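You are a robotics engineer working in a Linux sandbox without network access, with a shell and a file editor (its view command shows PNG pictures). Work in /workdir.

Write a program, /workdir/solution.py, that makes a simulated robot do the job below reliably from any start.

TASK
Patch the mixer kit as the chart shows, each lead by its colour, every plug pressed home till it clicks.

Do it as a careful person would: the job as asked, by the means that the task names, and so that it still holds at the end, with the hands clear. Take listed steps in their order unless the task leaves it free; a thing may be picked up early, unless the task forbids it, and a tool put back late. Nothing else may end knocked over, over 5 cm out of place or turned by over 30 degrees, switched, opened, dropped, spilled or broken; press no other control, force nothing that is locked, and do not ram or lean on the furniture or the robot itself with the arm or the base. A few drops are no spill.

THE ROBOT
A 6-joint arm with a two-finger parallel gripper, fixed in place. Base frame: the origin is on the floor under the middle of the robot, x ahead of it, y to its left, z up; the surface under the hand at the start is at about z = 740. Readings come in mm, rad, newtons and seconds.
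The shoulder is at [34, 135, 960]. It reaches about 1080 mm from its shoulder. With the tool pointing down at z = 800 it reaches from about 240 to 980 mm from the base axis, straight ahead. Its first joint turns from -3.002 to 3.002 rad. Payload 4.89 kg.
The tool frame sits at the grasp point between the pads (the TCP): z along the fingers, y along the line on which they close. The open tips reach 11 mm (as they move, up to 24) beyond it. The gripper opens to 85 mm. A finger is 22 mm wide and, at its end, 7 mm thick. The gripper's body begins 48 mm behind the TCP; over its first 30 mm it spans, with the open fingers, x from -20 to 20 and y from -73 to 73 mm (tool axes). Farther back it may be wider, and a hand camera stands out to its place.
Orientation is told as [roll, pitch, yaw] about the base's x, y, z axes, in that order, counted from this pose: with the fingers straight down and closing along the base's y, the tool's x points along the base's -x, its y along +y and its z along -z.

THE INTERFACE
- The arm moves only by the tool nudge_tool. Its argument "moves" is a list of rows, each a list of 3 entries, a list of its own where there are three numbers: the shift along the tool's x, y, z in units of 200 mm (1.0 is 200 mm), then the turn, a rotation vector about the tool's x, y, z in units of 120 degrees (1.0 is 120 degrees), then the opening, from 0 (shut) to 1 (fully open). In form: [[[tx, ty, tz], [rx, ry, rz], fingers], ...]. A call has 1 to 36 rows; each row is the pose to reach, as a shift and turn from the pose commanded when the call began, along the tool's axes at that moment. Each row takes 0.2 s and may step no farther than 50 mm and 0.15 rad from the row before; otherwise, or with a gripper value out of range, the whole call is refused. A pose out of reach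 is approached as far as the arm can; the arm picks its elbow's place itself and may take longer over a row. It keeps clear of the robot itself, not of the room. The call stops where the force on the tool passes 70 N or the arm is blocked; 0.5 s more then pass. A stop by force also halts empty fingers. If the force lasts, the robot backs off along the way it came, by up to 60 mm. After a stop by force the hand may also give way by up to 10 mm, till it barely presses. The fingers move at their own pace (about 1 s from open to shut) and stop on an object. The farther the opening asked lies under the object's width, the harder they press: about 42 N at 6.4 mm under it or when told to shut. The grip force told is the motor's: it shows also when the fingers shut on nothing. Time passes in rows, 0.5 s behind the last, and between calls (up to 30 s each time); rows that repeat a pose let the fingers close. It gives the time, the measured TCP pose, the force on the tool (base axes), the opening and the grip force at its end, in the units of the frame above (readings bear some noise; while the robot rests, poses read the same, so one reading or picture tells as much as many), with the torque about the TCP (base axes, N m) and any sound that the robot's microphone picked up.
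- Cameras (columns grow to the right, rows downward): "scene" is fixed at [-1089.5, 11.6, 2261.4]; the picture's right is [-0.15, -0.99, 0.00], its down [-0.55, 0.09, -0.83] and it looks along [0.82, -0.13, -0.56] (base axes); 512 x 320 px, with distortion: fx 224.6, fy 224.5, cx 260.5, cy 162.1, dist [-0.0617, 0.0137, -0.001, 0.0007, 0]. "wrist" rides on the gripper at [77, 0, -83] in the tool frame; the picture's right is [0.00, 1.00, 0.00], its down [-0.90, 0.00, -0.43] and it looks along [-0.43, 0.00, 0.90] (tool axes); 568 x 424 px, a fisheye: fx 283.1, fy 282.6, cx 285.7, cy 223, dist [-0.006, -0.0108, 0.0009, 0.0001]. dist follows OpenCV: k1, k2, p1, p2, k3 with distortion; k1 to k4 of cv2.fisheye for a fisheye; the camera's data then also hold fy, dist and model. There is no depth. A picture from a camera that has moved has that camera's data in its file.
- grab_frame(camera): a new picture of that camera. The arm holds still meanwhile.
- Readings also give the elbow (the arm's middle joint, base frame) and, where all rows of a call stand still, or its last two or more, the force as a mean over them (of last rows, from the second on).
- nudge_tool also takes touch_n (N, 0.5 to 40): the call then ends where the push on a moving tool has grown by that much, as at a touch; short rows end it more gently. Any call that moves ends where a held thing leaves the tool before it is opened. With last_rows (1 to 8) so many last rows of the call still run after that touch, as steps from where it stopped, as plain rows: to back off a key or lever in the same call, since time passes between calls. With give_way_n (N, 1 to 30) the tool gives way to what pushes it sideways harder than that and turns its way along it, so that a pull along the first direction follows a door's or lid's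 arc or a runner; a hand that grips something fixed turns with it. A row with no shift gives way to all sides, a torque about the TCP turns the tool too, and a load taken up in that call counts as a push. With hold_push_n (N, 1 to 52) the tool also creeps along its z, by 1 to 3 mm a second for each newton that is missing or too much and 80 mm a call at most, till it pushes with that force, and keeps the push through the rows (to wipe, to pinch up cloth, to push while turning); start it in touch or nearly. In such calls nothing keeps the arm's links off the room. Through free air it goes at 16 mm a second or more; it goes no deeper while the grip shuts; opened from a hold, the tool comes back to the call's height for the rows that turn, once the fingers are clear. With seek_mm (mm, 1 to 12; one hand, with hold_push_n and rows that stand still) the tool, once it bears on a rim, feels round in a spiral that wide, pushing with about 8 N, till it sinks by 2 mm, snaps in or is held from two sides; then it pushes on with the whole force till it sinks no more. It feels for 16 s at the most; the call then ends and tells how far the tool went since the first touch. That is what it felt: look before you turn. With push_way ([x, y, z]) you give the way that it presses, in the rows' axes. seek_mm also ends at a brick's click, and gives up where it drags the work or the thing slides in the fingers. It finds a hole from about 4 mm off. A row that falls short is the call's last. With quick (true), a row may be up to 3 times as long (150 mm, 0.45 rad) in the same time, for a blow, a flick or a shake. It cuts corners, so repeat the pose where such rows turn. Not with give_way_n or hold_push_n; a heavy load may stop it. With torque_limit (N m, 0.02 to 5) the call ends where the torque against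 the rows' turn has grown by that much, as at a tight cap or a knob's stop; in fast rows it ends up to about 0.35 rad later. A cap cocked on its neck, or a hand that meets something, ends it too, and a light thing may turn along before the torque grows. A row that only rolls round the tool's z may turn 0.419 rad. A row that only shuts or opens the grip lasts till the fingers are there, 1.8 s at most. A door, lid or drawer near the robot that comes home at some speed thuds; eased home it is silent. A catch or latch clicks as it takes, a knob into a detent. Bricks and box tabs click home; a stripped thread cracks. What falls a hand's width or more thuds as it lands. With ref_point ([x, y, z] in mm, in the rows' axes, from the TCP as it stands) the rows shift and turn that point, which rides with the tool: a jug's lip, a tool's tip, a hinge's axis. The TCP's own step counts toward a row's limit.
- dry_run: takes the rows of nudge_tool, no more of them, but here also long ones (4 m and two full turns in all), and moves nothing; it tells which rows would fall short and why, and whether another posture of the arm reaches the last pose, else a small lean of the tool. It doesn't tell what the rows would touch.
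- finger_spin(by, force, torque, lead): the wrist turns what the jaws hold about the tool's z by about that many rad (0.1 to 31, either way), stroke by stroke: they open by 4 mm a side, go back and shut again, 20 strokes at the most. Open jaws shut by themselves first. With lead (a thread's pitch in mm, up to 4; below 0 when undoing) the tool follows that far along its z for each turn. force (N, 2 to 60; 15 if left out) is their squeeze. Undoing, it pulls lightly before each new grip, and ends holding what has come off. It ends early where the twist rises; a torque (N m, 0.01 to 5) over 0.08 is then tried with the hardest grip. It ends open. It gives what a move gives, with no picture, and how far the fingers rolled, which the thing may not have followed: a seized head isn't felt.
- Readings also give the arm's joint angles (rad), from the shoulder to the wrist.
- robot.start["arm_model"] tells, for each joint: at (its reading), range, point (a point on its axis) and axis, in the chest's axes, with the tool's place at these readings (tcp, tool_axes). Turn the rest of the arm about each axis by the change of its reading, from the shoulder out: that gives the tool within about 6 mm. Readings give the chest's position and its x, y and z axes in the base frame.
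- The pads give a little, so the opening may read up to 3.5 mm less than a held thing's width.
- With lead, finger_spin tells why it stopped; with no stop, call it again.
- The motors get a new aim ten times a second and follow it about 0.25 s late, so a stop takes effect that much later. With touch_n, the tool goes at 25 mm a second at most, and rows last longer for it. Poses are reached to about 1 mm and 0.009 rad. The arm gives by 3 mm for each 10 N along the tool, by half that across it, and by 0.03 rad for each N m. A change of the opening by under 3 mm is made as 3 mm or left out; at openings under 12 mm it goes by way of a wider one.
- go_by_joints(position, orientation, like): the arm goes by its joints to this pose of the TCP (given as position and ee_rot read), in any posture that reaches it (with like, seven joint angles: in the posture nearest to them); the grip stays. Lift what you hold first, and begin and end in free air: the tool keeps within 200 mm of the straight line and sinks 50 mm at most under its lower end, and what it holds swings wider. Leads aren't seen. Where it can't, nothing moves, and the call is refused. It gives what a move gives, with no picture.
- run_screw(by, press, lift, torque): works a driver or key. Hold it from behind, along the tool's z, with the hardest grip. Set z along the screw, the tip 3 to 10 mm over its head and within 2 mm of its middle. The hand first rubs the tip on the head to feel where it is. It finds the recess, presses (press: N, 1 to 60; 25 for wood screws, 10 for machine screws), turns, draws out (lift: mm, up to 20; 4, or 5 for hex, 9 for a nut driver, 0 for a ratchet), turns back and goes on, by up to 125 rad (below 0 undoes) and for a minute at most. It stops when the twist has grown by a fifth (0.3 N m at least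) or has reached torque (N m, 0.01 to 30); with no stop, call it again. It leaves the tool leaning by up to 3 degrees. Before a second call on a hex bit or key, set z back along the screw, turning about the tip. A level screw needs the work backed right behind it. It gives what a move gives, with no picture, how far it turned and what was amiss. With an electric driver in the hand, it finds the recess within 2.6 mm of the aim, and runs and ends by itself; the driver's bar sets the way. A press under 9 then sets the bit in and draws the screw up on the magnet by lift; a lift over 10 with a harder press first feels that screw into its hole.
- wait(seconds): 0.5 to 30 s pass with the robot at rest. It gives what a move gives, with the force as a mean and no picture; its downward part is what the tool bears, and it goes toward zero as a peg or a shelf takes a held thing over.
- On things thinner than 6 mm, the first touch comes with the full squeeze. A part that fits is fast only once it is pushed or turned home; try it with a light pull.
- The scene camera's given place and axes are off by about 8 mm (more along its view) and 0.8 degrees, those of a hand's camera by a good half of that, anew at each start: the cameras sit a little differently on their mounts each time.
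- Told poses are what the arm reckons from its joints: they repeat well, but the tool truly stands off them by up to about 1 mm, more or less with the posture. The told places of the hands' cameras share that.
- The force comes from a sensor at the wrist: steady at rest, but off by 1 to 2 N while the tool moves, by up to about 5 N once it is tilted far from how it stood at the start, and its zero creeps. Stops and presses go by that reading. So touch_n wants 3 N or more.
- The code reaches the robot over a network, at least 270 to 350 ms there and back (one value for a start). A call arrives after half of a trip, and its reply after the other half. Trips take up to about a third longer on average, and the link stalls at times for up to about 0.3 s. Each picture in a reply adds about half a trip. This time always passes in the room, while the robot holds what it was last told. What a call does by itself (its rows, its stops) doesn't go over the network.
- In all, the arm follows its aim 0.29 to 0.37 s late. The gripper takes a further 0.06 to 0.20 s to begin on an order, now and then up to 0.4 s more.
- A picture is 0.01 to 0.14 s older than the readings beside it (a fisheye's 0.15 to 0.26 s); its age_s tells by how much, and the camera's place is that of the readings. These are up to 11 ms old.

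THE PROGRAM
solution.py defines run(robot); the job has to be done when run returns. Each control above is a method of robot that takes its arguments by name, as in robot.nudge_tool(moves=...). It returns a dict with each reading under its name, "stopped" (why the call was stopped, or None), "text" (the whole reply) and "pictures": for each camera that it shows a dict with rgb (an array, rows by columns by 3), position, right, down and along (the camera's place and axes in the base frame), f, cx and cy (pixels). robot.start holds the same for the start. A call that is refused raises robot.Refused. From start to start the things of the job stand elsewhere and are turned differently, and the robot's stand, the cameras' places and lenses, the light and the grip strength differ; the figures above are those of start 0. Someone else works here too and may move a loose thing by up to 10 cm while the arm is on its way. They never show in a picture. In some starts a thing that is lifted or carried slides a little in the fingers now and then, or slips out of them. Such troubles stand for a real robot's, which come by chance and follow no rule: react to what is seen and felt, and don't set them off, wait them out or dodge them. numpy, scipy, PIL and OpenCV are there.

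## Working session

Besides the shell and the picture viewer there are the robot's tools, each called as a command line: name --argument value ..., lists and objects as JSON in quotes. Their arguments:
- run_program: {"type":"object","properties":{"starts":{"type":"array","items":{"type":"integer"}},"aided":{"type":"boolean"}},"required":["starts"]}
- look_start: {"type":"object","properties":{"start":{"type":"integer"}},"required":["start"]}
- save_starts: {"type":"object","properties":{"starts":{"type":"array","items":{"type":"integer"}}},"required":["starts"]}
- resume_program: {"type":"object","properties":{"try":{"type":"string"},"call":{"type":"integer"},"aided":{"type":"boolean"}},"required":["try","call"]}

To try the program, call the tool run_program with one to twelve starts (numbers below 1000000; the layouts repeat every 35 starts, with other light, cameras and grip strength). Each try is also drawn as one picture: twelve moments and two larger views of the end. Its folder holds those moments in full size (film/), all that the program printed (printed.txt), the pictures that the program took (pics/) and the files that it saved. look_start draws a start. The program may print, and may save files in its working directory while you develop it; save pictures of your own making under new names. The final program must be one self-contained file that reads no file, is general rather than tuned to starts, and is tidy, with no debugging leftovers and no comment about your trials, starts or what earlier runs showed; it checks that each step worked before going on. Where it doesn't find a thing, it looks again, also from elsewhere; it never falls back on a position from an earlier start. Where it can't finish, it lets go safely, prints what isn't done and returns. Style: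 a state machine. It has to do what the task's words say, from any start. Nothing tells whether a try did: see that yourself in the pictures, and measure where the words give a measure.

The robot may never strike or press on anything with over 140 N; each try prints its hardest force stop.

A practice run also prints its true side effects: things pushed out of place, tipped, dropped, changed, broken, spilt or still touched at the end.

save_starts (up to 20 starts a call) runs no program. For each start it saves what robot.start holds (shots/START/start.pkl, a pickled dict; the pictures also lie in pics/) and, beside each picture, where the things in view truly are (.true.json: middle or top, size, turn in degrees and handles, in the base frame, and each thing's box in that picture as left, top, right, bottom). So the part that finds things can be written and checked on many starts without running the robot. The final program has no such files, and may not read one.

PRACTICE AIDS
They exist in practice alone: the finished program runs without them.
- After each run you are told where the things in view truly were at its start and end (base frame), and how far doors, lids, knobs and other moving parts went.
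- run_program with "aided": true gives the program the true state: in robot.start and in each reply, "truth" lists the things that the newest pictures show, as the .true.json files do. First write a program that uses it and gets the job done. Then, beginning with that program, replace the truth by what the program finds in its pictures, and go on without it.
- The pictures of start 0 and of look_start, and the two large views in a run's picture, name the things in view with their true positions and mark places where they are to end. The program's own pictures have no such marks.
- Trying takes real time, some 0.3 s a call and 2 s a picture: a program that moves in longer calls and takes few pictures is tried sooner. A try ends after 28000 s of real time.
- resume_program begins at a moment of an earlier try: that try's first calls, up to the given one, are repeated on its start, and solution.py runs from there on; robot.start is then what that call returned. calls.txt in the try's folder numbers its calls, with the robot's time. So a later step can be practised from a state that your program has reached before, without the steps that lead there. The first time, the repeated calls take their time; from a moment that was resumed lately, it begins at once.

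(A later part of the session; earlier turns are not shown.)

View /workdir/v/m0.png

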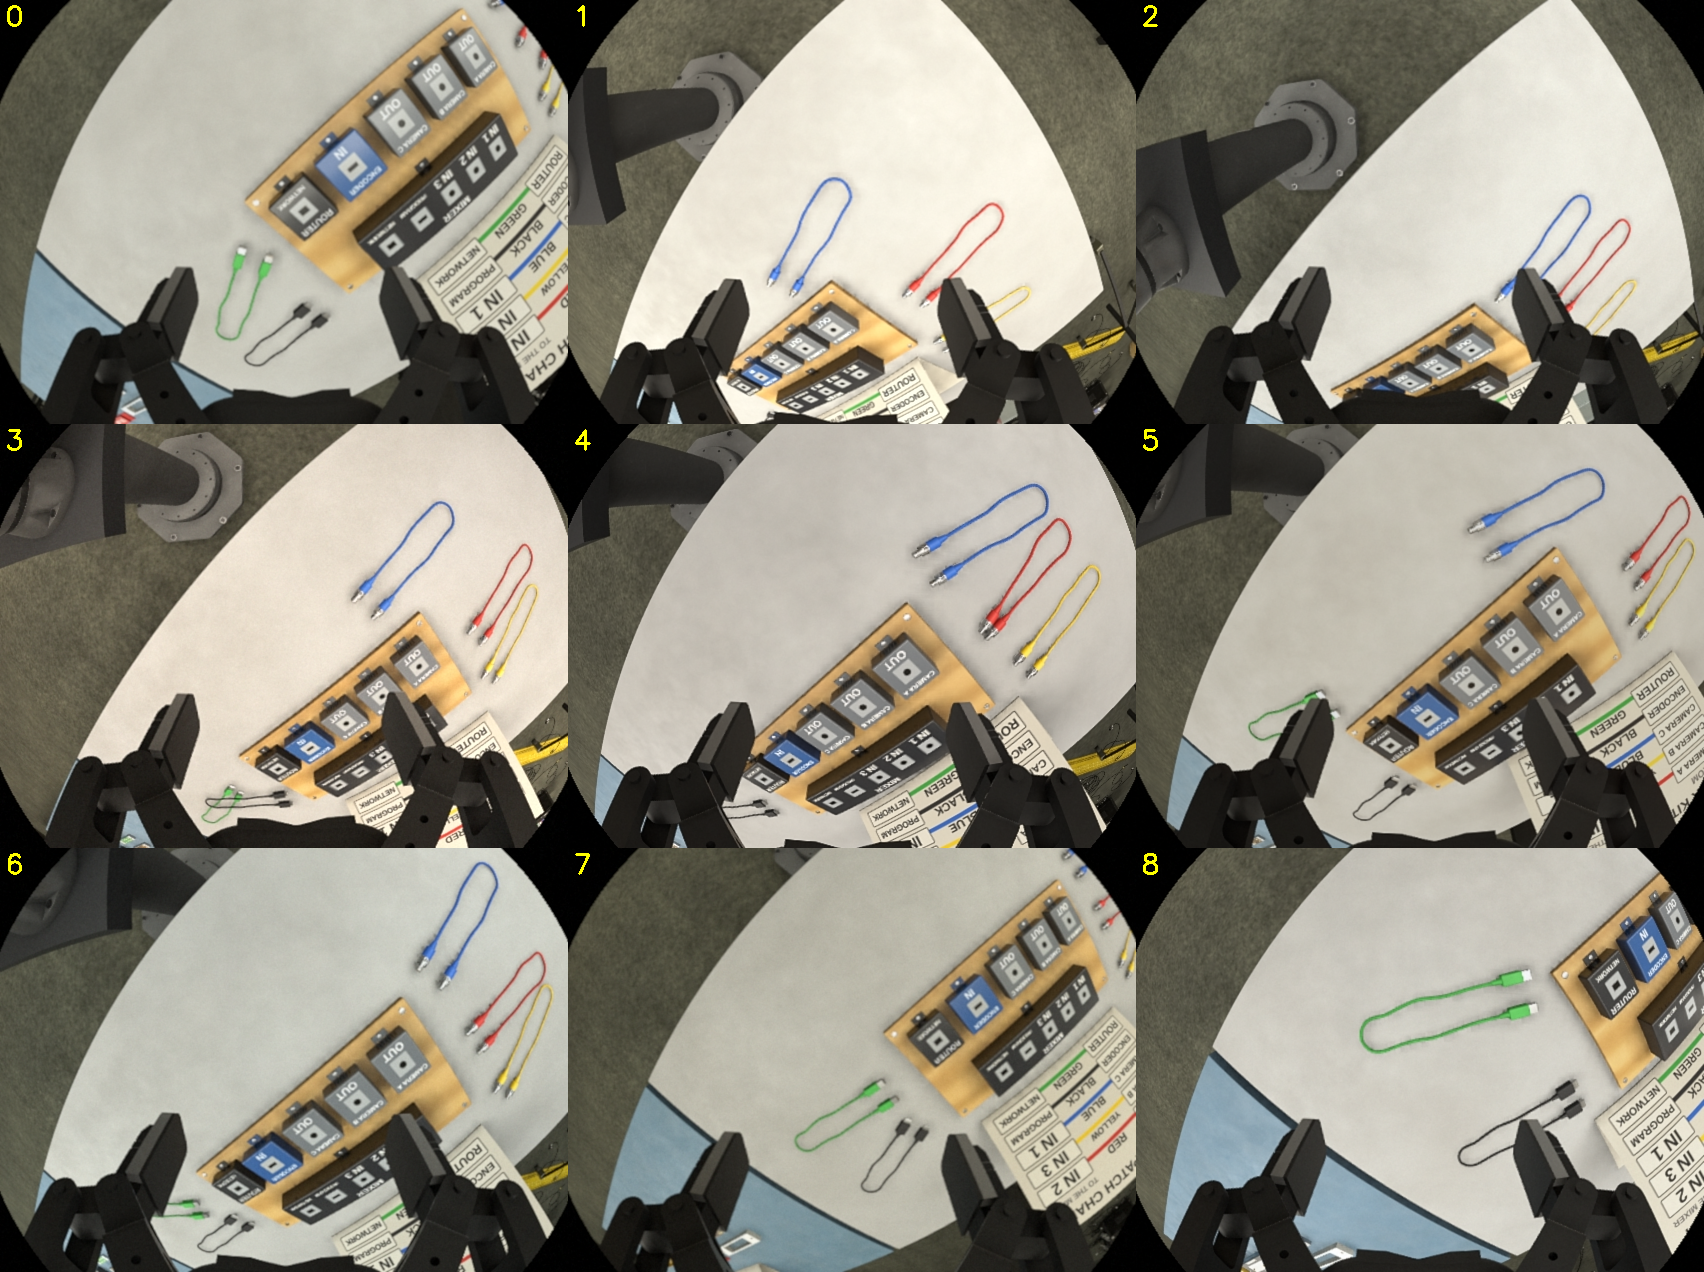

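View /workdir/v/s0.png

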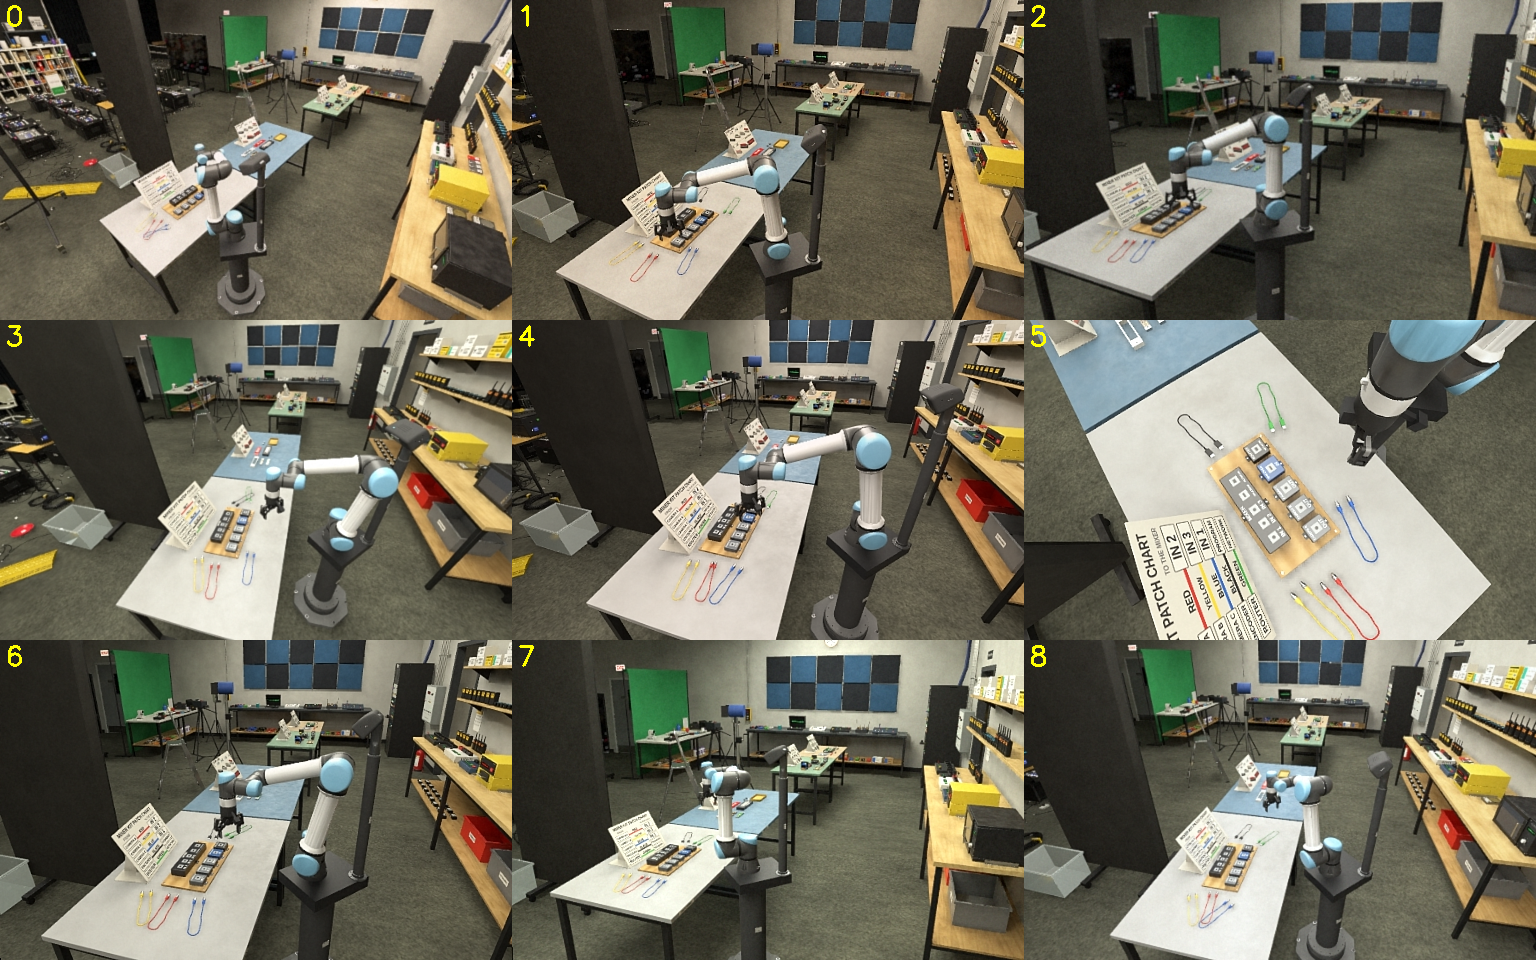

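View /workdir/v/m1.png

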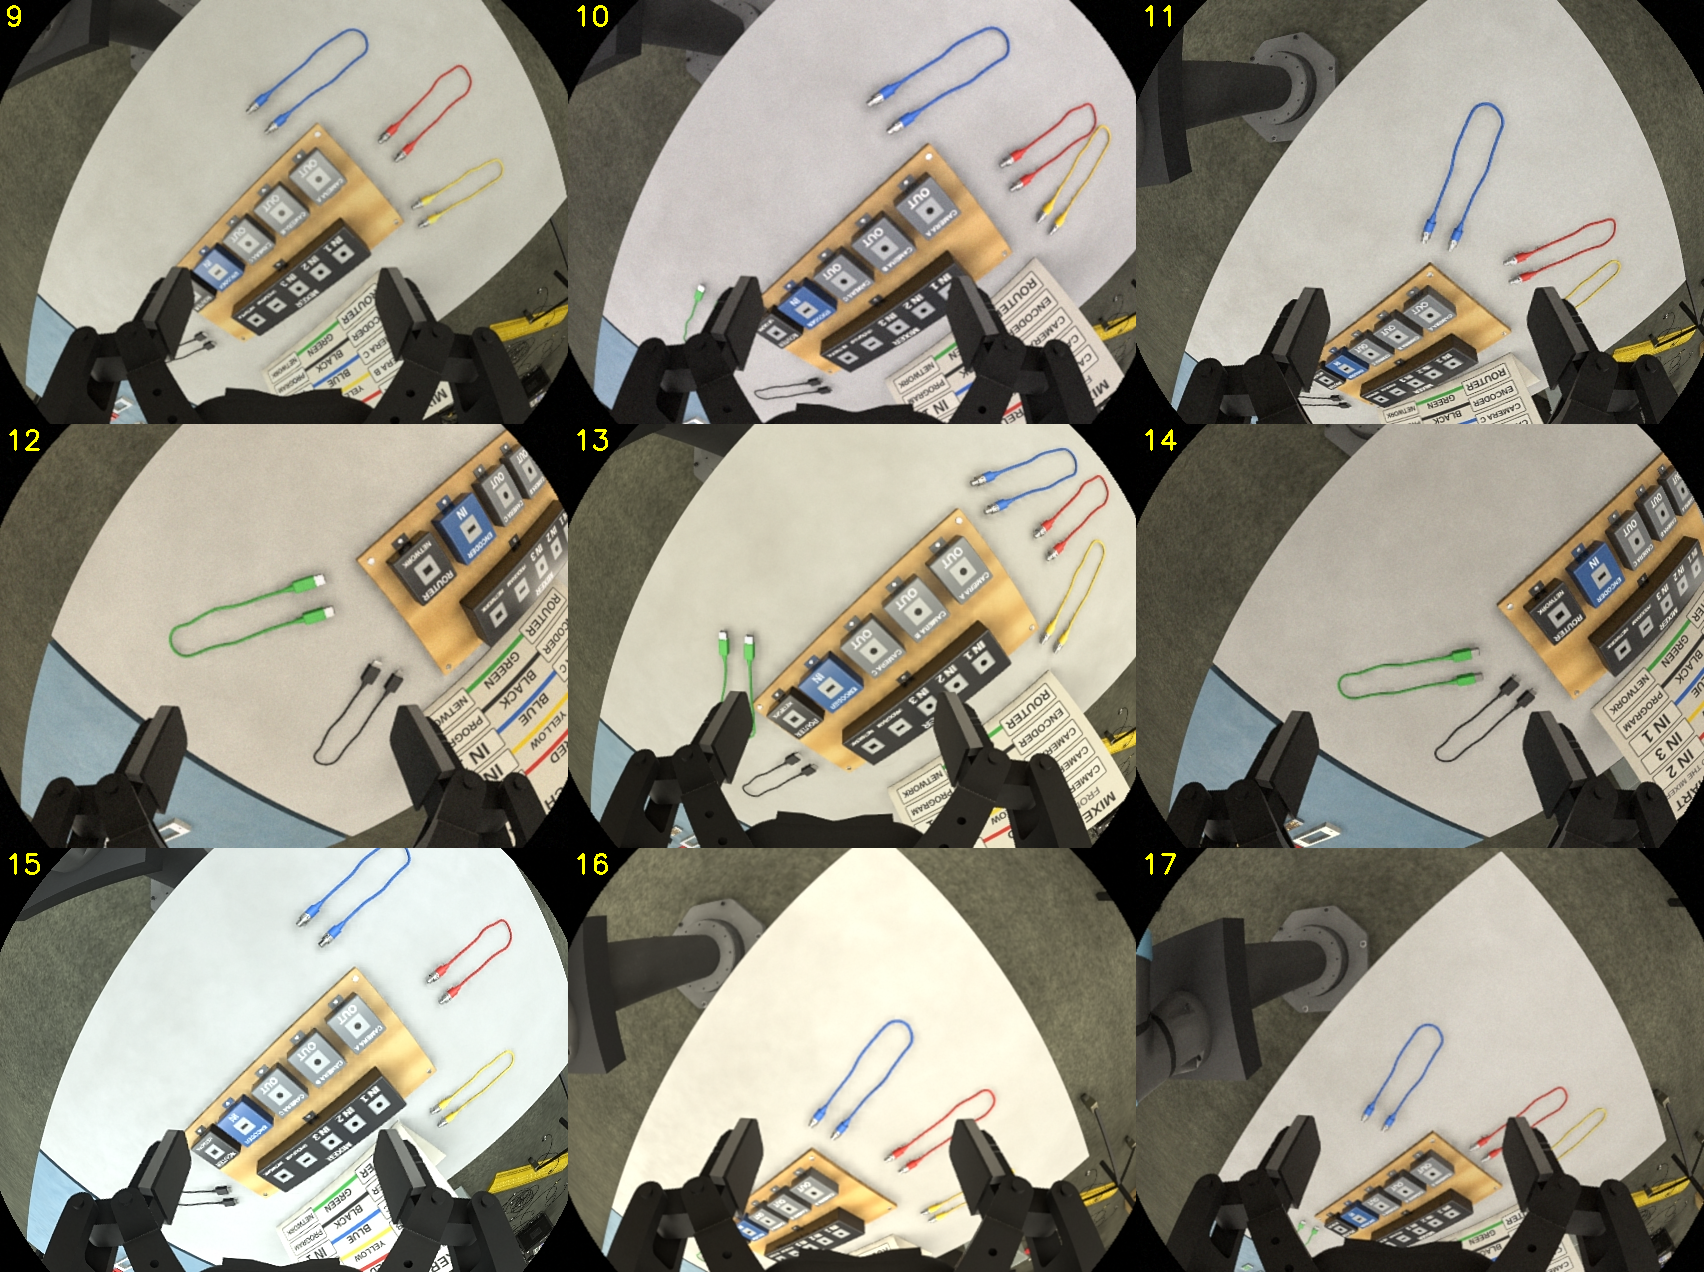

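View /workdir/v/m2.png

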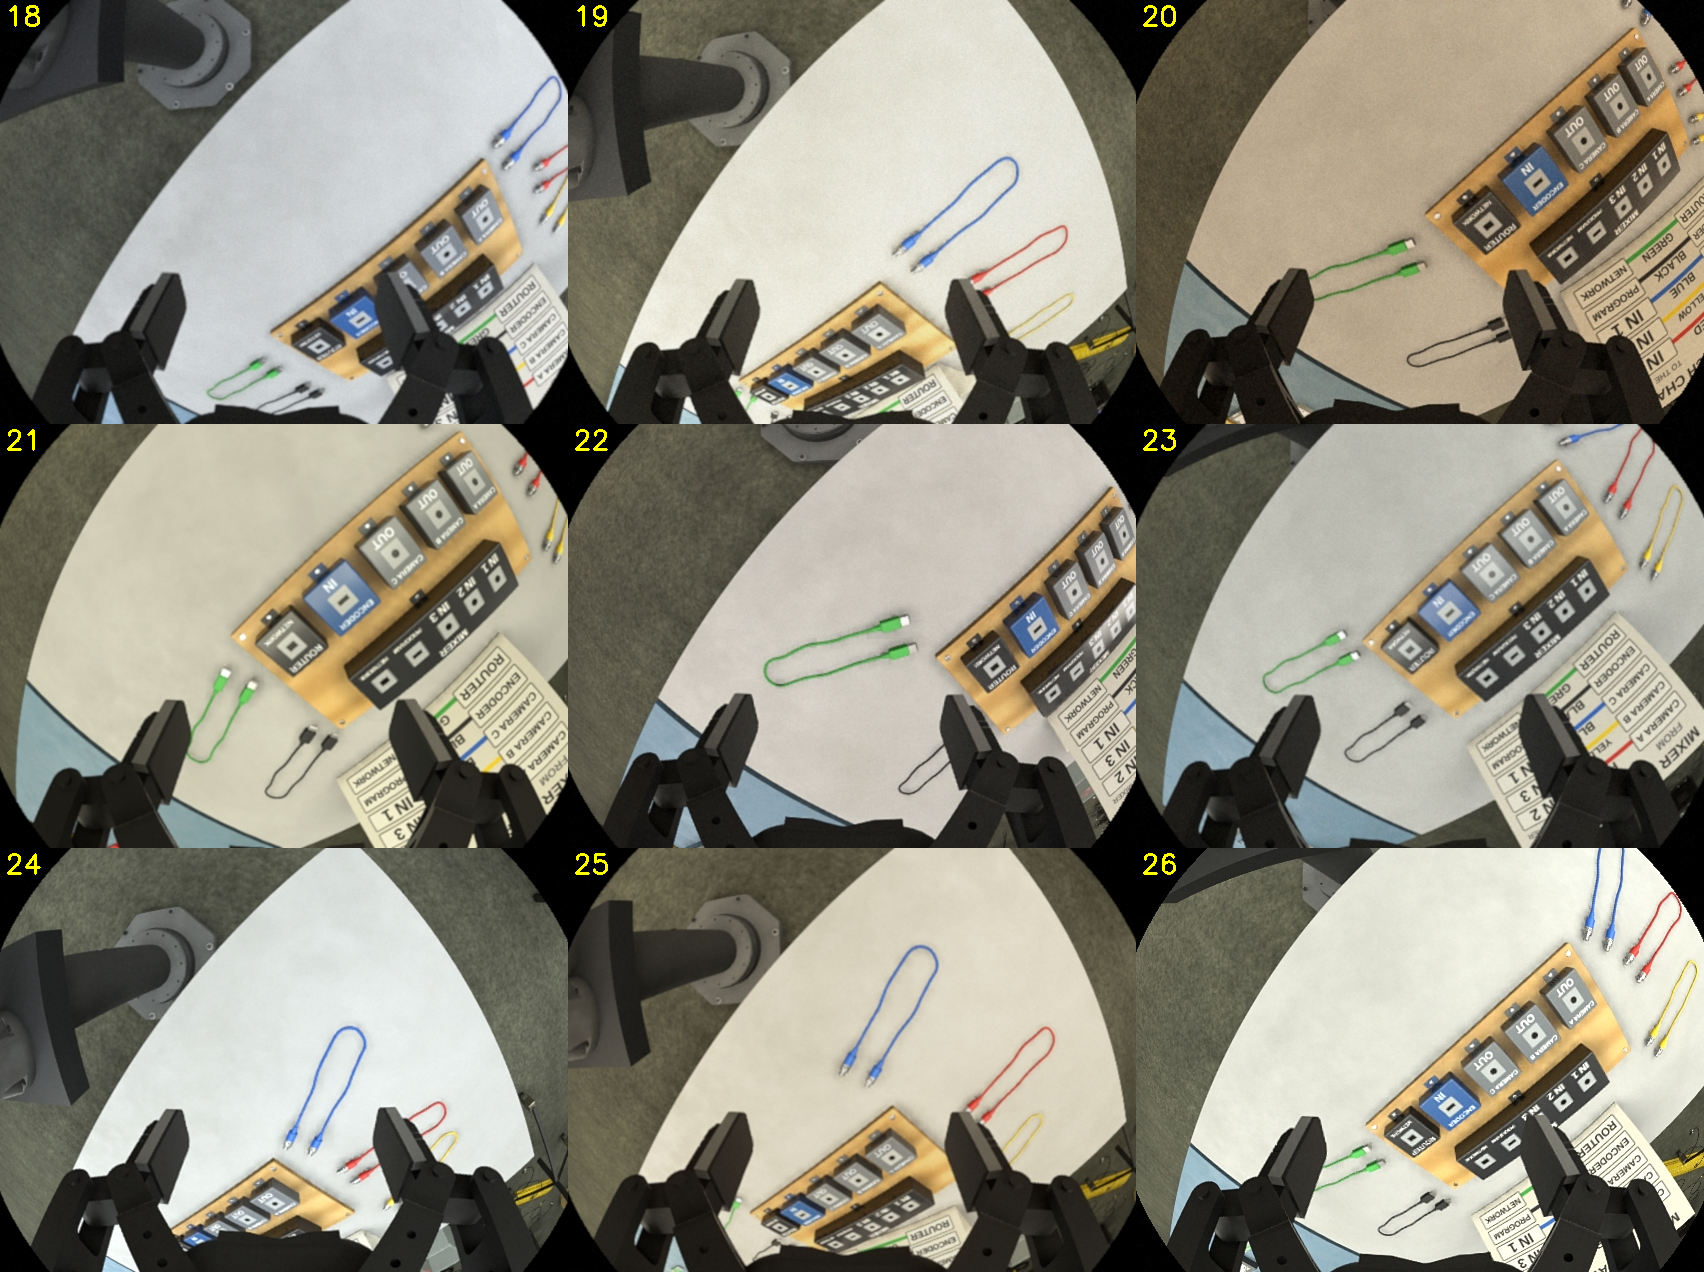

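View /workdir/v/m3.png

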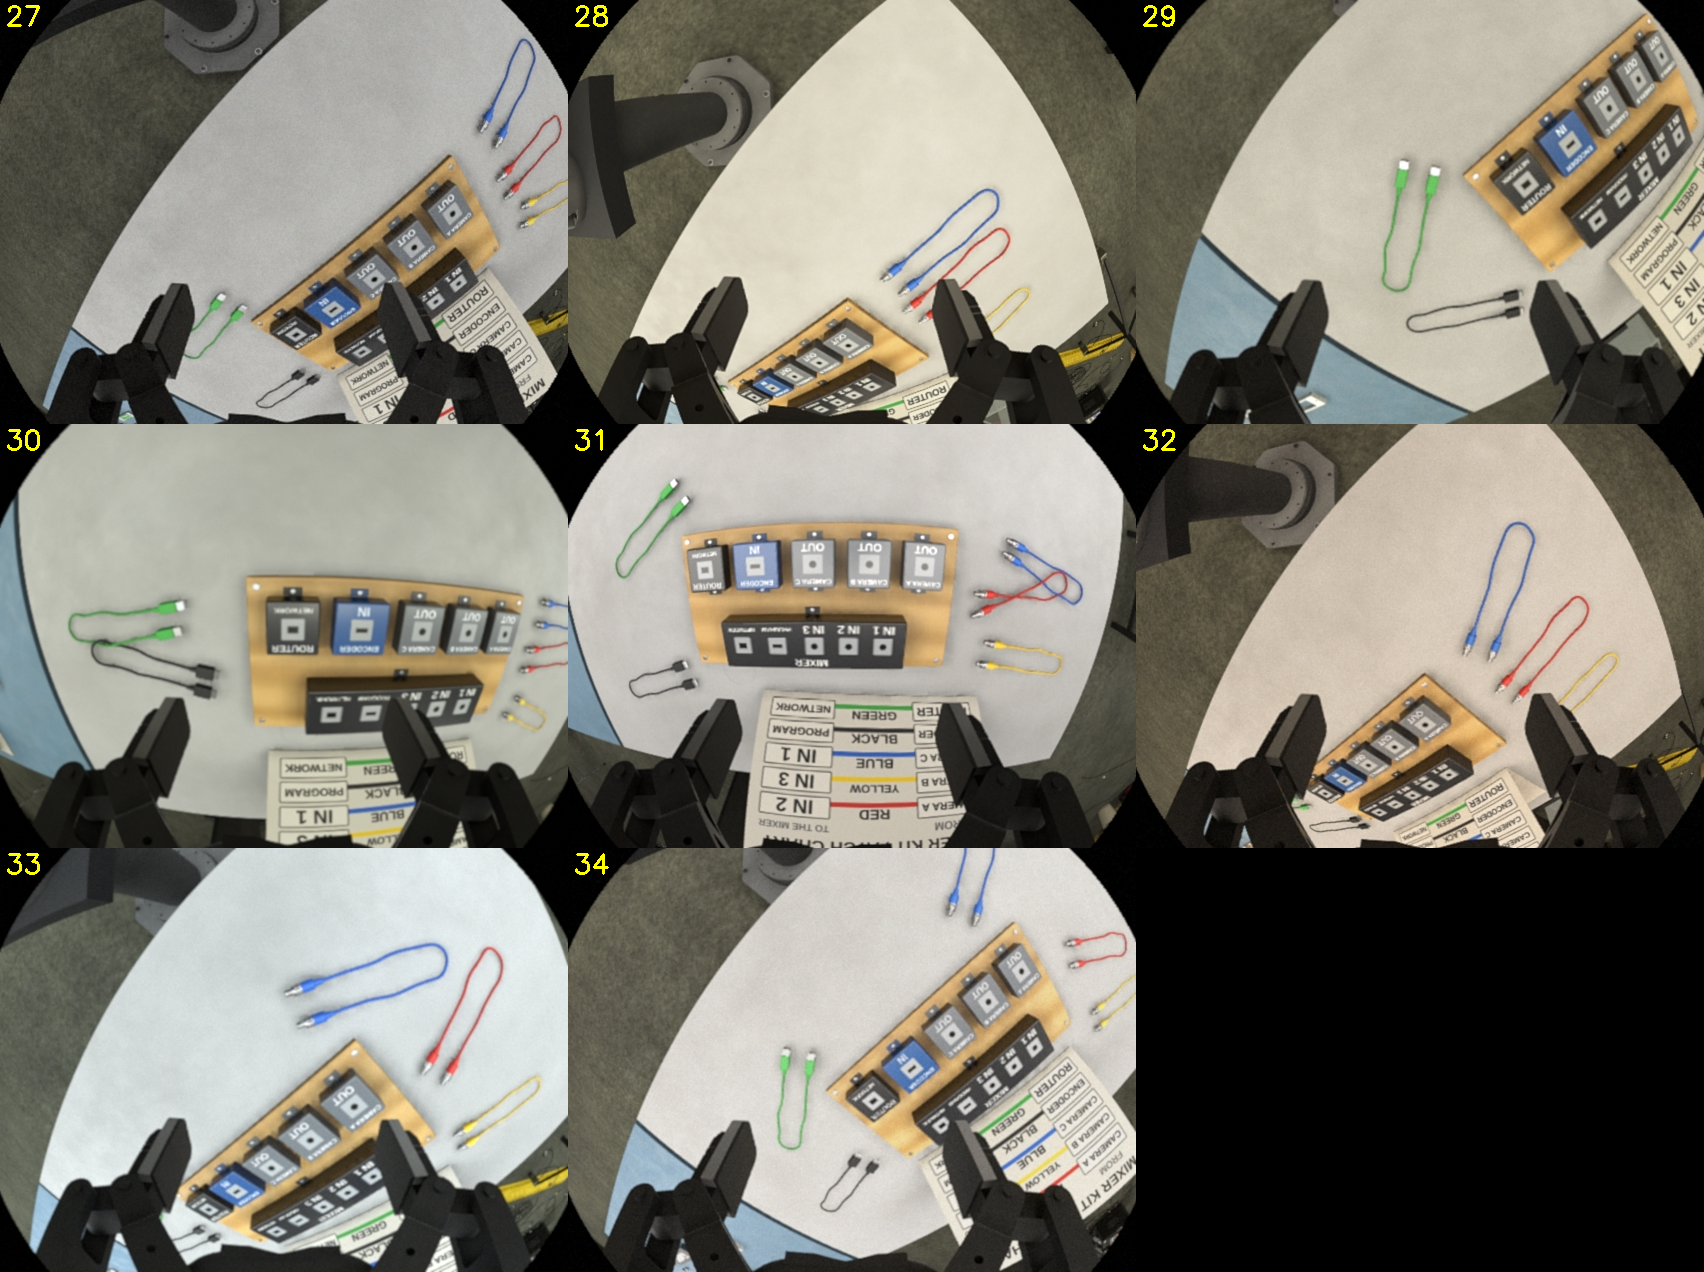

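```bash
cd /workdir
cat > lib.py <<'E'
import numpy as np, cv2, pickle, math
from scipy.spatial.transform import Rotation as Rot
R0=np.diag([-1.,1,-1])
def R_of(rpy): return Rot.from_euler('xyz',rpy).as_matrix()@R0
def rpy_of(R): return Rot.from_matrix(R@R0).as_euler('xyz')
def unit(v): v=np.asarray(v,float); return v/np.linalg.norm(v)
def rot(axis,a): return Rot.from_rotvec(unit(axis)*a).as_matrix()
Z=np.array([0,0,1.])
CAMP=np.array([77.,0,-83]); 
CAMR=np.array([[0,1,0],[-0.9023,0,-0.4313],[-0.4313,0,0.9023]]).T
def look_pose(campos,along,up):
    along=unit(along); down=-np.asarray(up,float); down=unit(down-along*(down@along)); right=np.cross(down,along)
    Rc=np.c_[right,down,along]; R=Rc@CAMR.T
    u,_,vt=np.linalg.svd(R); R=u@vt
    return np.asarray(campos,float)-R@CAMP,R
class Arm:
    def __init__(s,robot):
        s.r=robot; s.last=robot.start; s.sync(); s.g=robot.start['finger_gap']; s.n=0
    def sync(s):
        s.p=np.array(s.last['position'],float); s.R=R_of(s.last['ee_rot'])
    def rows(s,way,step=45.,ang=0.14):
        out=[];p0,Rr,g0=s.p,s.R,s.g
        for w in way:
            p,R,g=w[:3]
            rv=Rot.from_matrix(Rr.T@R).as_rotvec()
            n=max(1,int(math.ceil(max(np.linalg.norm(p-p0)/step,np.linalg.norm(rv)/ang))))
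            if len(w)>3: n=max(n,w[3])
            for i in range(1,n+1):
                out.append((p0+(p-p0)*i/n,Rr@Rot.from_rotvec(rv*i/n).as_matrix(),g))
            p0,Rr=p,R
        return out
    def go(s,p=None,R=None,g=None,n=1,step=45.,ang=0.14,**kw):
        p=s.p if p is None else np.asarray(p,float); R=s.R if R is None else R; g=s.g if g is None else g
        return s.path([(p,R,g,n)],step,ang,**kw)
    def path(s,way,step=45.,ang=0.14,**kw):
        rows=s.rows(way,step,ang)
        while rows:
            part,rows=rows[:20],rows[20:]
            mv=[[list(map(float,s.R.T@(p-s.p)/200)),list(map(float,Rot.from_matrix(s.R.T@R).as_rotvec()/np.radians(120))),float(np.clip(g/85,0,1))] for p,R,g in part]
            s.last=s.r.nudge_tool(moves=mv,**kw)
            s.p,s.R,s.g=part[-1]
            if s.last['stopped'] or 'hold_push_n' in kw or 'give_way_n' in kw:
                s.sync(); break
        return s.last
    def snap(s,name,cam='wrist'):
        r=s.r.grab_frame(camera=cam)
        pickle.dump(r,open(f'{name}.pkl','wb'))
        return r
E
cat > solution.py <<'E'
import sys,os,time
sys.path.insert(0,'/workdir')
print(os.getcwd(),os.listdir('.'))
from lib import *
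def run(robot):
    print([k for k in dir(robot) if not k.startswith('_')])
    a=Arm(robot)
    T=robot.start['truth']
    print(T)
    def view(name,c,along=(0,0,-1),up=(1,0,0),g=85):
        p,R=look_pose(c,along,up)
        t=time.time()
        r=robot.go_by_joints(position=list(p),orientation=list(rpy_of(R)))
        a.last=r;a.sync()
        print(name,time.time()-t,r['text'],list(r.keys()))
        t=time.time()
        r=a.snap(name); print(time.time()-t,r['text'])
    t=time.time()
    r=a.go(a.p+[0,0,20]); print(time.time()-t,r['text'],list(r['pictures']))
    view('a',(600,0,1100))
    view('b',(600,0,950))
    view('c',(600,120,900))
    view('d',(600,-120,900))
    view('e',(550,0,1050),along=(1,0,-.8),up=(0,0,1))
E
```

```text
(no output)
```

```bash
cd /workdir; python3 -c "
import json
for s in (31,30):
  for t in json.load(open(f'shots/{s}/pics/000_wrist.true.json'))['things']: print(s,t)
"
```

```text
31 {'name': 'red lead', 'centre': [573.0, 338.0, 746.0], 'corners': [[608.0, 249.0, 747.0], [561.0, 417.0, 742.0], [533.0, 403.0, 744.0], [588.0, 251.0, 746.0]], 'top_z': 751.0, 'box': [424, 138, 502, 188]}
31 {'name': 'red plug', 'centre': [588.0, 229.0, 748.0], 'size': [14.0, 14.0, 50.0], 'yaw': -1.0, 'tilt': 95, 'foot_top_z': [738.0, 758.0], 'box': [405, 165, 431, 176]}
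31 {'name': 'red plug', 'centre': [618.0, 229.0, 747.0], 'size': [14.0, 14.0, 50.0], 'yaw': 27.0, 'tilt': 90, 'foot_top_z': [739.0, 755.0], 'box': [402, 179, 429, 196]}
31 {'name': 'yellow lead', 'centre': [720.0, 379.0, 743.0], 'corners': [[750.0, 455.0, 742.0], [715.0, 458.0, 742.0], [684.0, 289.0, 747.0], [728.0, 283.0, 747.0]], 'top_z': 747.0, 'box': [430, 222, 495, 254]}
31 {'name': 'yellow plug', 'centre': [681.0, 266.0, 747.0], 'size': [14.0, 14.0, 50.0], 'yaw': 172.0, 'tilt': 90, 'foot_top_z': [740.0, 754.0], 'box': [415, 216, 439, 225]}
31 {'name': 'yellow plug', 'centre': [724.0, 260.0, 747.0], 'size': [14.0, 14.0, 50.0], 'yaw': 171.0, 'tilt': 90, 'foot_top_z': [740.0, 755.0], 'box': [408, 236, 431, 246]}
31 {'name': 'blue lead', 'centre': [547.0, 387.0, 744.0], 'corners': [[585.0, 455.0, 747.0], [555.0, 466.0, 743.0], [504.0, 302.0, 747.0], [530.0, 295.0, 747.0]], 'top_z': 748.0, 'box': [454, 126, 516, 183]}
31 {'name': 'blue plug', 'centre': [497.0, 279.0, 747.0], 'size': [14.0, 14.0, 50.0], 'yaw': 164.0, 'tilt': 90, 'foot_top_z': [739.0, 755.0], 'box': [437, 113, 462, 130]}
31 {'name': 'blue plug', 'centre': [522.0, 274.0, 747.0], 'size': [14.0, 14.0, 50.0], 'yaw': 159.0, 'tilt': 90, 'foot_top_z': [739.0, 755.0], 'box': [434, 126, 457, 144]}
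31 {'name': 'black lead', 'centre': [792.0, -454.0, 743.0], 'corners': [[832.0, -525.0, 742.0], [787.0, -358.0, 746.0], [745.0, -370.0, 746.0], [798.0, -534.0, 742.0]], 'top_z': 746.0, 'box': [60, 242, 113, 279]}
31 {'name': 'black plug', 'centre': [738.0, -349.0, 746.0], 'size': [20.0, 12.0, 49.0], 'yaw': 16.0, 'tilt': 90, 'foot_top_z': [740.0, 752.0], 'box': [102, 235, 120, 250]}
31 {'name': 'black plug', 'centre': [781.0, -336.0, 746.0], 'size': [20.0, 12.0, 49.0], 'yaw': 16.0, 'tilt': 90, 'foot_top_z': [740.0, 752.0], 'box': [112, 254, 130, 267]}
31 {'name': 'green lead', 'centre': [484.0, -401.0, 743.0], 'corners': [[543.0, -456.0, 742.0], [450.0, -310.0, 746.0], [413.0, -335.0, 746.0], [514.0, -475.0, 742.0]], 'top_z': 746.0, 'box': [45, 72, 108, 157]}
31 {'name': 'green plug', 'centre': [400.0, -315.0, 746.0], 'size': [15.0, 13.0, 53.0], 'yaw': 34.0, 'tilt': 90, 'foot_top_z': [740.0, 753.0], 'box': [88, 53, 113, 80]}
31 {'name': 'green plug', 'centre': [436.0, -290.0, 746.0], 'size': [15.0, 13.0, 53.0], 'yaw': 34.0, 'tilt': 90, 'foot_top_z': [740.0, 753.0], 'box': [100, 71, 125, 96]}
31 {'name': 'patch chart', 'centre': [886.0, 42.0, 873.0], 'size': [420.0, 193.0, 265.0], 'yaw': -92.0, 'tilt': 0, 'foot_top_z': [740.0, 1005.0], 'box': [153, 264, 416, 429]}
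30 {'name': 'red lead', 'centre': [603.0, 361.0, 743.0], 'corners': [[630.0, 269.0, 747.0], [618.0, 436.0, 742.0], [582.0, 438.0, 742.0], [586.0, 267.0, 747.0]], 'top_z': 747.0, 'box': [535, 217, 575, 245]}
30 {'name': 'red plug', 'centre': [587.0, 244.0, 747.0], 'size': [14.0, 14.0, 50.0], 'yaw': -177.0, 'tilt': 90, 'foot_top_z': [740.0, 754.0], 'box': [524, 221, 541, 230]}
30 {'name': 'red plug', 'centre': [631.0, 246.0, 747.0], 'size': [14.0, 14.0, 50.0], 'yaw': -177.0, 'tilt': 90, 'foot_top_z': [740.0, 754.0], 'box': [518, 241, 535, 250]}
30 {'name': 'yellow lead', 'centre': [774.0, 363.0, 743.0], 'corners': [[823.0, 428.0, 742.0], [790.0, 441.0, 742.0], [717.0, 286.0, 747.0], [757.0, 268.0, 747.0]], 'top_z': 747.0, 'box': [510, 274, 548, 313]}
30 {'name': 'yellow plug', 'centre': [707.0, 265.0, 747.0], 'size': [14.0, 14.0, 50.0], 'yaw': 157.0, 'tilt': 90, 'foot_top_z': [740.0, 754.0], 'box': [512, 270, 526, 282]}
30 {'name': 'yellow plug', 'centre': [748.0, 247.0, 747.0], 'size': [14.0, 14.0, 50.0], 'yaw': 156.0, 'tilt': 90, 'foot_top_z': [740.0, 755.0], 'box': [500, 286, 515, 298]}
30 {'name': 'blue lead', 'centre': [513.0, 368.0, 743.0], 'corners': [[535.0, 274.0, 747.0], [531.0, 440.0, 742.0], [496.0, 446.0, 742.0], [491.0, 274.0, 747.0]], 'top_z': 747.0, 'box': [548, 176, 587, 208]}
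30 {'name': 'blue plug', 'centre': [491.0, 251.0, 747.0], 'size': [14.0, 14.0, 50.0], 'yaw': 180.0, 'tilt': 90, 'foot_top_z': [740.0, 754.0], 'box': [539, 173, 555, 184]}
30 {'name': 'blue plug', 'centre': [535.0, 251.0, 747.0], 'size': [14.0, 14.0, 50.0], 'yaw': 180.0, 'tilt': 90, 'foot_top_z': [740.0, 755.0], 'box': [534, 196, 550, 205]}
30 {'name': 'black lead', 'centre': [614.0, -473.0, 744.0], 'corners': [[655.0, -386.0, 746.0], [621.0, -378.0, 746.0], [576.0, -543.0, 748.0], [609.0, -553.0, 749.0]], 'top_z': 750.0, 'box': [91, 214, 189, 264]}
30 {'name': 'black plug', 'centre': [626.0, -356.0, 746.0], 'size': [20.0, 12.0, 49.0], 'yaw': -13.0, 'tilt': 90, 'foot_top_z': [740.0, 752.0], 'box': [188, 239, 221, 258]}
30 {'name': 'black plug', 'centre': [661.0, -365.0, 746.0], 'size': [20.0, 12.0, 49.0], 'yaw': -16.0, 'tilt': 90, 'foot_top_z': [740.0, 752.0], 'box': [186, 258, 218, 277]}
30 {'name': 'green lead', 'centre': [553.0, -518.0, 744.0], 'corners': [[567.0, -600.0, 742.0], [567.0, -430.0, 748.0], [527.0, -420.0, 746.0], [536.0, -597.0, 742.0]], 'top_z': 748.0, 'box': [67, 184, 153, 223]}
30 {'name': 'green plug', 'centre': [524.0, -396.0, 746.0], 'size': [15.0, 13.0, 53.0], 'yaw': 7.0, 'tilt': 90, 'foot_top_z': [740.0, 753.0], 'box': [151, 175, 188, 192]}
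30 {'name': 'green plug', 'centre': [563.0, -406.0, 747.0], 'size': [15.0, 13.0, 53.0], 'yaw': 10.0, 'tilt': 88, 'foot_top_z': [740.0, 754.0], 'box': [150, 202, 184, 217]}
```

```bash
cd /workdir; cat > solution.py <<'E'
import sys,os,time
sys.path.insert(0,'/workdir')
print(os.getcwd(),os.listdir('.'))
from lib import *
def run(robot):
    print([k for k in dir(robot) if not k.startswith('_')])
    a=Arm(robot)
    def view(name,c,along=(0,0,-1),up=(-1,0,0),g=85):
        p,R=look_pose(c,along,up)
        t=time.time()
        r=a.go(p,R,g)
        print(name,p,time.time()-t,r['text'],list(r.keys()),list(r['pictures']))
        t=time.time()
        r=a.snap(name); print(time.time()-t,r['text'])
    view('a',(600,0,1150))
    view('b',(620,0,980))
    view('c',(600,100,930))
    view('d',(600,-120,930))
    view('e',(550,0,1050),along=(1,0,-.8),up=(0,0,1)[::1] if 0 else (-1,0,-1.2))
    view('f',(590,230,960))
    view('g',(680,250,890))
    view('h',(720,-330,990))
    view('i',(730,-330,885))
    view('j',(400,-300,885))
    view('k',(400,-300,885),g=0)
    r=a.go(n=8);a.snap('l')
    print(r['text'])
    print(robot.dry_run(moves=[[[0,0,-1],[0,0.5,0],0]]))
    print(robot.go_by_joints(position=[500.,0.,1000.],orientation=[0.,0.,0.]))
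E
```

```text
(no output)
```

run_program --starts '[31]' --aided true

```text
start 31: the program ran to its end; ended at 35 s after 26 calls; force stops 0; side effects: none; picture: runs/004_start31/film.png
truly, at the start (base frame, mm): red lead middle [573.0, 338.0, 746.0]; red plug middle [588.0, 229.0, 748.0], turned -1.0 degrees; red plug middle [618.0, 229.0, 747.0], turned 27.0 degrees; yellow lead middle [720.0, 379.0, 743.0]; yellow plug middle [681.0, 266.0, 747.0], turned 172.0 degrees; yellow plug middle [724.0, 260.0, 747.0], turned 171.0 degrees; blue lead middle [547.0, 387.0, 744.0]; blue plug middle [497.0, 279.0, 747.0], turned 164.0 degrees; blue plug middle [522.0, 274.0, 747.0], turned 159.0 degrees; black lead middle [792.0, -454.0, 743.0]; black plug middle [738.0, -349.0, 746.0], turned 16.0 degrees; black plug middle [781.0, -336.0, 746.0], turned 16.0 degrees; green lead middle [484.0, -401.0, 743.0]; green plug middle [400.0, -315.0, 746.0], turned 34.0 degrees; green plug middle [436.0, -290.0, 746.0], turned 34.0 degrees; patch chart middle [886.0, 42.0, 873.0], turned -92.0 degrees
truly, at the end (base frame, mm): red lead middle [573.0, 338.0, 746.0]; yellow lead middle [720.0, 379.0, 743.0]; blue lead middle [547.0, 387.0, 744.0]; green lead middle [484.0, -403.0, 743.0]; green plug middle [400.0, -315.0, 746.0], turned 34.0 degrees; green plug middle [436.0, -295.0, 746.0], turned 37.0 degrees
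.0}, {'name': 'green plug', 'centre': [400.0, -315.0, 746.0], 'size': [15.0, 13.0, 53.0], 'yaw': 34.0, 'tilt': 90, 'foot_top_z': [740.0, 753.0]}, {'name': 'green plug', 'centre': [434.0, -297.0, 746.0], 'size': [15.0, 13.0, 53.0], 'yaw': 38.0, 'tilt': 90, 'foot_top_z': [740.0, 753.0]}], 'pictures': {}}
{'stopped': 'the held thing left the tool; the commanded pose is now the measured one', 'text': 'time: 34.8\nposition: [455.6, -267.3, 806.2]\nee_rot: [0.003, 0.391, 0.003]\nwrist_force: [-1.0, 2.3, 2.1]\nft_torque: [-0.18, -0.13, 0.08]\nfinger_gap: 0.0\ngrasp_force: 21.0\njoint angles: [-0.747, 0.438, 0.0, 1.955, 2.094, 1.831, -0.71]\nelbow: [197.0, -116.8, 1345.2]\nchest position: [-1.5, 2.2, 960.0]\nchest axes: [[1.0, 0.0013, 0.0014], [-0.0013, 1.0, -0.002], [-0.0014, 0.002, 1.0]]\nstopped: the held thing left the tool; the commanded pose is now the measured one', 'time': 34.8, 'position': [455.6, -267.3, 806.2], 'ee_rot': [0.003, 0.391, 0.003], 'wrist_force': [-1.0, 2.3, 2.1], 'ft_torque': [-0.18, -0.13, 0.08], 'finger_gap': 0.0, 'grasp_force': 21.0, 'joint angles': [-0.747, 0.438, 0.0, 1.955, 2.094, 1.831, -0.71], 'elbow': [197.0, -116.8, 1345.2], 'chest position': [-1.5, 2.2, 960.0], 'chest axes': [[1.0, 0.0013, 0.0014], [-0.0013, 1.0, -0.002], [-0.0014, 0.002, 1.0]], 'truth': [{'name': 'red lead', 'centre': [573.0, 338.0, 746.0], 'corners': [[608.0, 249.0, 747.0], [561.0, 417.0, 742.0], [533.0, 403.0, 744.0], [588.0, 251.0, 746.0]], 'top_z': 751.0}, {'name': 'yellow lead', 'centre': [720.0, 379.0, 743.0], 'corners': [[750.0, 455.0, 742.0], [715.0, 458.0, 742.0], [684.0, 289.0, 747.0], [728.0, 283.0, 747.0]], 'top_z': 747.0}, {'name': 'blue lead', 'centre': [547.0, 387.0, 744.0], 'corners': [[585.0, 455.0, 747.0], [555.0, 466.0, 743.0], [504.0, 302.0, 747.0], [530.0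, 295.0, 747.0]], 'top_z': 748.0}, {'name': 'black lead', 'centre': [792.0, -454.0, 743.0], 'corners': [[832.0, -525.0, 742.0], [787.0, -358.0, 746.0], [745.0, -370.0, 746.0], [798.0, -534.0, 742.0]], 'top_z': 746.0}, {'name': 'green lead', 'centre': [484.0, -403.0, 743.0], 'corners': [[541.0, -461.0, 742.0], [450.0, -315.0, 746.0], [413.0, -335.0, 746.0], [511.0, -477.0, 742.0]], 'top_z': 746.0}, {'name': 'green plug', 'centre': [400.0, -315.0, 746.0], 'size': [15.0, 13.0, 53.0], 'yaw': 34.0, 'tilt': 90, 'foot_top_z': [740.0, 753.0]}, {'name': 'green plug', 'centre': [436.0, -295.0, 746.0], 'size': [15.0, 13.0, 53.0], 'yaw': 37.0, 'tilt': 90, 'foot_top_z': [740.0, 753.0]}], 'pictures': {}}
```

```bash
cd /workdir; ls runs/004_start31 runs/004_start31/*/ | head -90; grep -v truth runs/004_start31/printed.txt | cut -c1-260 | head -70; cat runs/004_start31/calls.txt | cut -c1-200|head -30
```

```text
runs/004_start31:
a.pkl
b.pkl
c.pkl
calls.txt
d.pkl
e.pkl
f.pkl
film
film.png
g.pkl
h.pkl
i.pkl
j.pkl
k.pkl
l.pkl
pics
printed.txt
solution.py

runs/004_start31/film/:
00_0s.png
01_6s.png
02_6s.png
03_12s.png
04_17s.png
05_17s.png
06_23s.png
07_23s.png
08_29s.png
09_35s.png
10_35s.png
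11_35s.png

runs/004_start31/pics/:
000_scene.json
000_scene.png
000_wrist.json
000_wrist.png
002_wrist.json
002_wrist.png
004_wrist.json
004_wrist.png
007_wrist.json
007_wrist.png
009_wrist.json
009_wrist.png
012_wrist.json
012_wrist.png
014_wrist.json
014_wrist.png
017_wrist.json
017_wrist.png
019_wrist.json
019_wrist.png
022_wrist.json
022_wrist.png
024_wrist.json
024_wrist.png
027_wrist.json
027_wrist.png
029_wrist.json
029_wrist.png
/workdir/runs/004_start31 ['.link', 'solution.py', 'printed.txt', 'pics']
['Refused', 'start']
a [ 633.67642215    0.         1041.90791615] 1.0105249881744385 time: 1.7
position: [633.9, -0.2, 1041.5]
ee_rot: [0.002, 0.445, 0.0]
wrist_force: [0.1, 0.0, -0.3]
ft_torque: [0.0, 0.02, -0.02]
finger_gap: 85.1
grasp_force: 0.2
joint angles: [-0.201, 0.447, 0.0, 1.227, 1.237, 1.655, -0.182]
elbow: [242.0, -29.9, 1342.9]
joints allow a turn about the tool's z of: [3.142, -2.793]
chest position: [0.2, 0.1, 959.9]
1.3304414749145508 taken
b [653.67642215   0.         871.90791615] 1.2659697532653809 time: 4.0
position: [654.4, -0.2, 871.6]
ee_rot: [0.0, 0.447, 0.0]
wrist_force: [-0.1, 0.1, -0.2]
ft_torque: [-0.01, 0.0, 0.01]
finger_gap: 85.1
grasp_force: 0.1
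joint angles: [-0.194, 0.614, 0.0, 1.421, 1.593, 1.653, -0.175]
elbow: [302.0, -40.1, 1306.9]
joints allow a turn about the tool's z of: [3.142, -2.793]
chest position: [0.2, 0.1, 959.9]
0.9269077777862549 taken
c [633.67642215 100.         821.90791615] 1.0948657989501953 time: 6.2
position: [633.7, 99.6, 821.9]
ee_rot: [-0.002, 0.445, 0.0]
wrist_force: [0.6, -0.5, -1.0]
ft_torque: [0.09, 0.14, -0.05]
finger_gap: 85.1
grasp_force: 0.1
joint angles: [-0.051, 0.644, 0.0, 1.511, 1.71, 1.595, -0.045]
elbow: [314.9, -6.3, 1300.1]
joints allow a turn about the tool's z of: [2.967, -2.967]
chest position: [0.1, 0.1, 959.9]
1.2625763416290283 taken
d [ 633.67642215 -120.          821.90791615] 1.2250373363494873 time: 8.7
position: [633.5, -120.4, 821.4]
ee_rot: [0.004, 0.445, 0.0]
wrist_force: [0.2, 0.5, -1.0]
ft_torque: [-0.08, 0.11, 0.01]
finger_gap: 85.1
grasp_force: 0.1
joint angles: [-0.372, 0.653, 0.0, 1.506, 1.738, 1.726, -0.339]
elbow: [302.9, -87.2, 1298.0]
joints allow a turn about the tool's z of: [3.316, -2.618]
chest position: [0.1, 0.0, 959.9]
0.8970744609832764 taken
e [ 655.44323096    0.         1008.77227821] 1.863743543624878 time: 11.7
position: [655.3, -0.1, 1009.4]
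ee_rot: [-0.003, -0.447, -0.003]
wrist_force: [-0.6, 1.0, 0.0]
ft_torque: [-0.12, -0.09, -0.05]
finger_gap: 85.1
grasp_force: 0.1
joint angles: [-0.274, 0.101, 0.0, 1.998, 2.532, 1.459, -0.246]
elbow: [103.1, -5.2, 1383.0]
joints allow a turn about the tool's z of: [3.316, -2.793]
chest position: [0.1, 0.1, 959.9]
1.2221934795379639 taken
f [623.67642215 230.         851.90791615] 1.390010118484497 time: 14.6
position: [623.1, 229.6, 851.6]
ee_rot: [-0.005, 0.447, 0.0]
wrist_force: [0.6, 0.0, -0.6]
ft_torque: [0.03, 0.11, -0.02]
finger_gap: 85.1
grasp_force: 0.1
joint angles: [0.141, 0.651, 0.0, 1.412, 1.62, 1.515, 0.129]
1 1.7 s nudge_tool
2 2.0 s grab_frame
3 4.0 s nudge_tool
4 4.3 s grab_frame
5 6.2 s nudge_tool
6 6.5 s grab_frame
7 8.7 s nudge_tool
8 9.0 s grab_frame
9 11.7 s nudge_tool
10 12.0 s grab_frame
11 14.6 s nudge_tool
12 14.9 s grab_frame
13 16.8 s nudge_tool
14 17.1 s grab_frame
15 21.1 s nudge_tool
16 21.5 s grab_frame
17 23.3 s nudge_tool
18 23.6 s grab_frame
19 26.4 s nudge_tool
20 26.8 s grab_frame
21 29.5 s nudge_tool
22 29.8 s grab_frame
23 32.6 s nudge_tool
24 32.9 s grab_frame
25 33.4 s dry_run
26 34.8 s go_by_joints
```

```bash
cd /workdir; cat > show.py <<'E'
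import sys,pickle,cv2,numpy as np
# show.py out cols scale files...
out,cols,sc=sys.argv[1],int(sys.argv[2]),float(sys.argv[3])
ims=[]
for f in sys.argv[4:]:
    crop=None
    if ':' in f: f,c=f.split(':'); crop=list(map(int,c.split(',')))
    if f.endswith('pkl'):
        d=pickle.load(open(f,'rb')); d=d.get('pictures',{'w':d}); im=list(d.values())[-1]['rgb'][:,:,::-1]
    else: im=cv2.imread(f)
    if crop: im=im[crop[1]:crop[3],crop[0]:crop[2]]
    im=cv2.resize(im,None,fx=sc,fy=sc,interpolation=cv2.INTER_CUBIC)
    cv2.putText(im,f.split('/')[-1][:-4],(3,14),0,0.5,(0,255,255),1)
    ims.append(im)
h=max(i.shape[0] for i in ims);w=max(i.shape[1] for i in ims)
ims=[cv2.copyMakeBorder(i,0,h-i.shape[0],0,w-i.shape[1],0) for i in ims]
while len(ims)%cols: ims.append(ims[0]*0)
cv2.imwrite(out,np.vstack([np.hstack(ims[i:i+cols]) for i in range(0,len(ims),cols)]))
E
R=runs/004_start31; python3 show.py v/a.png 2 1.6 $R/{b,c,d,e}.pkl;  python3 show.py v/b.png 2 1.6 $R/{g,i,j,l}.pkl
```

```text
(no output)
```

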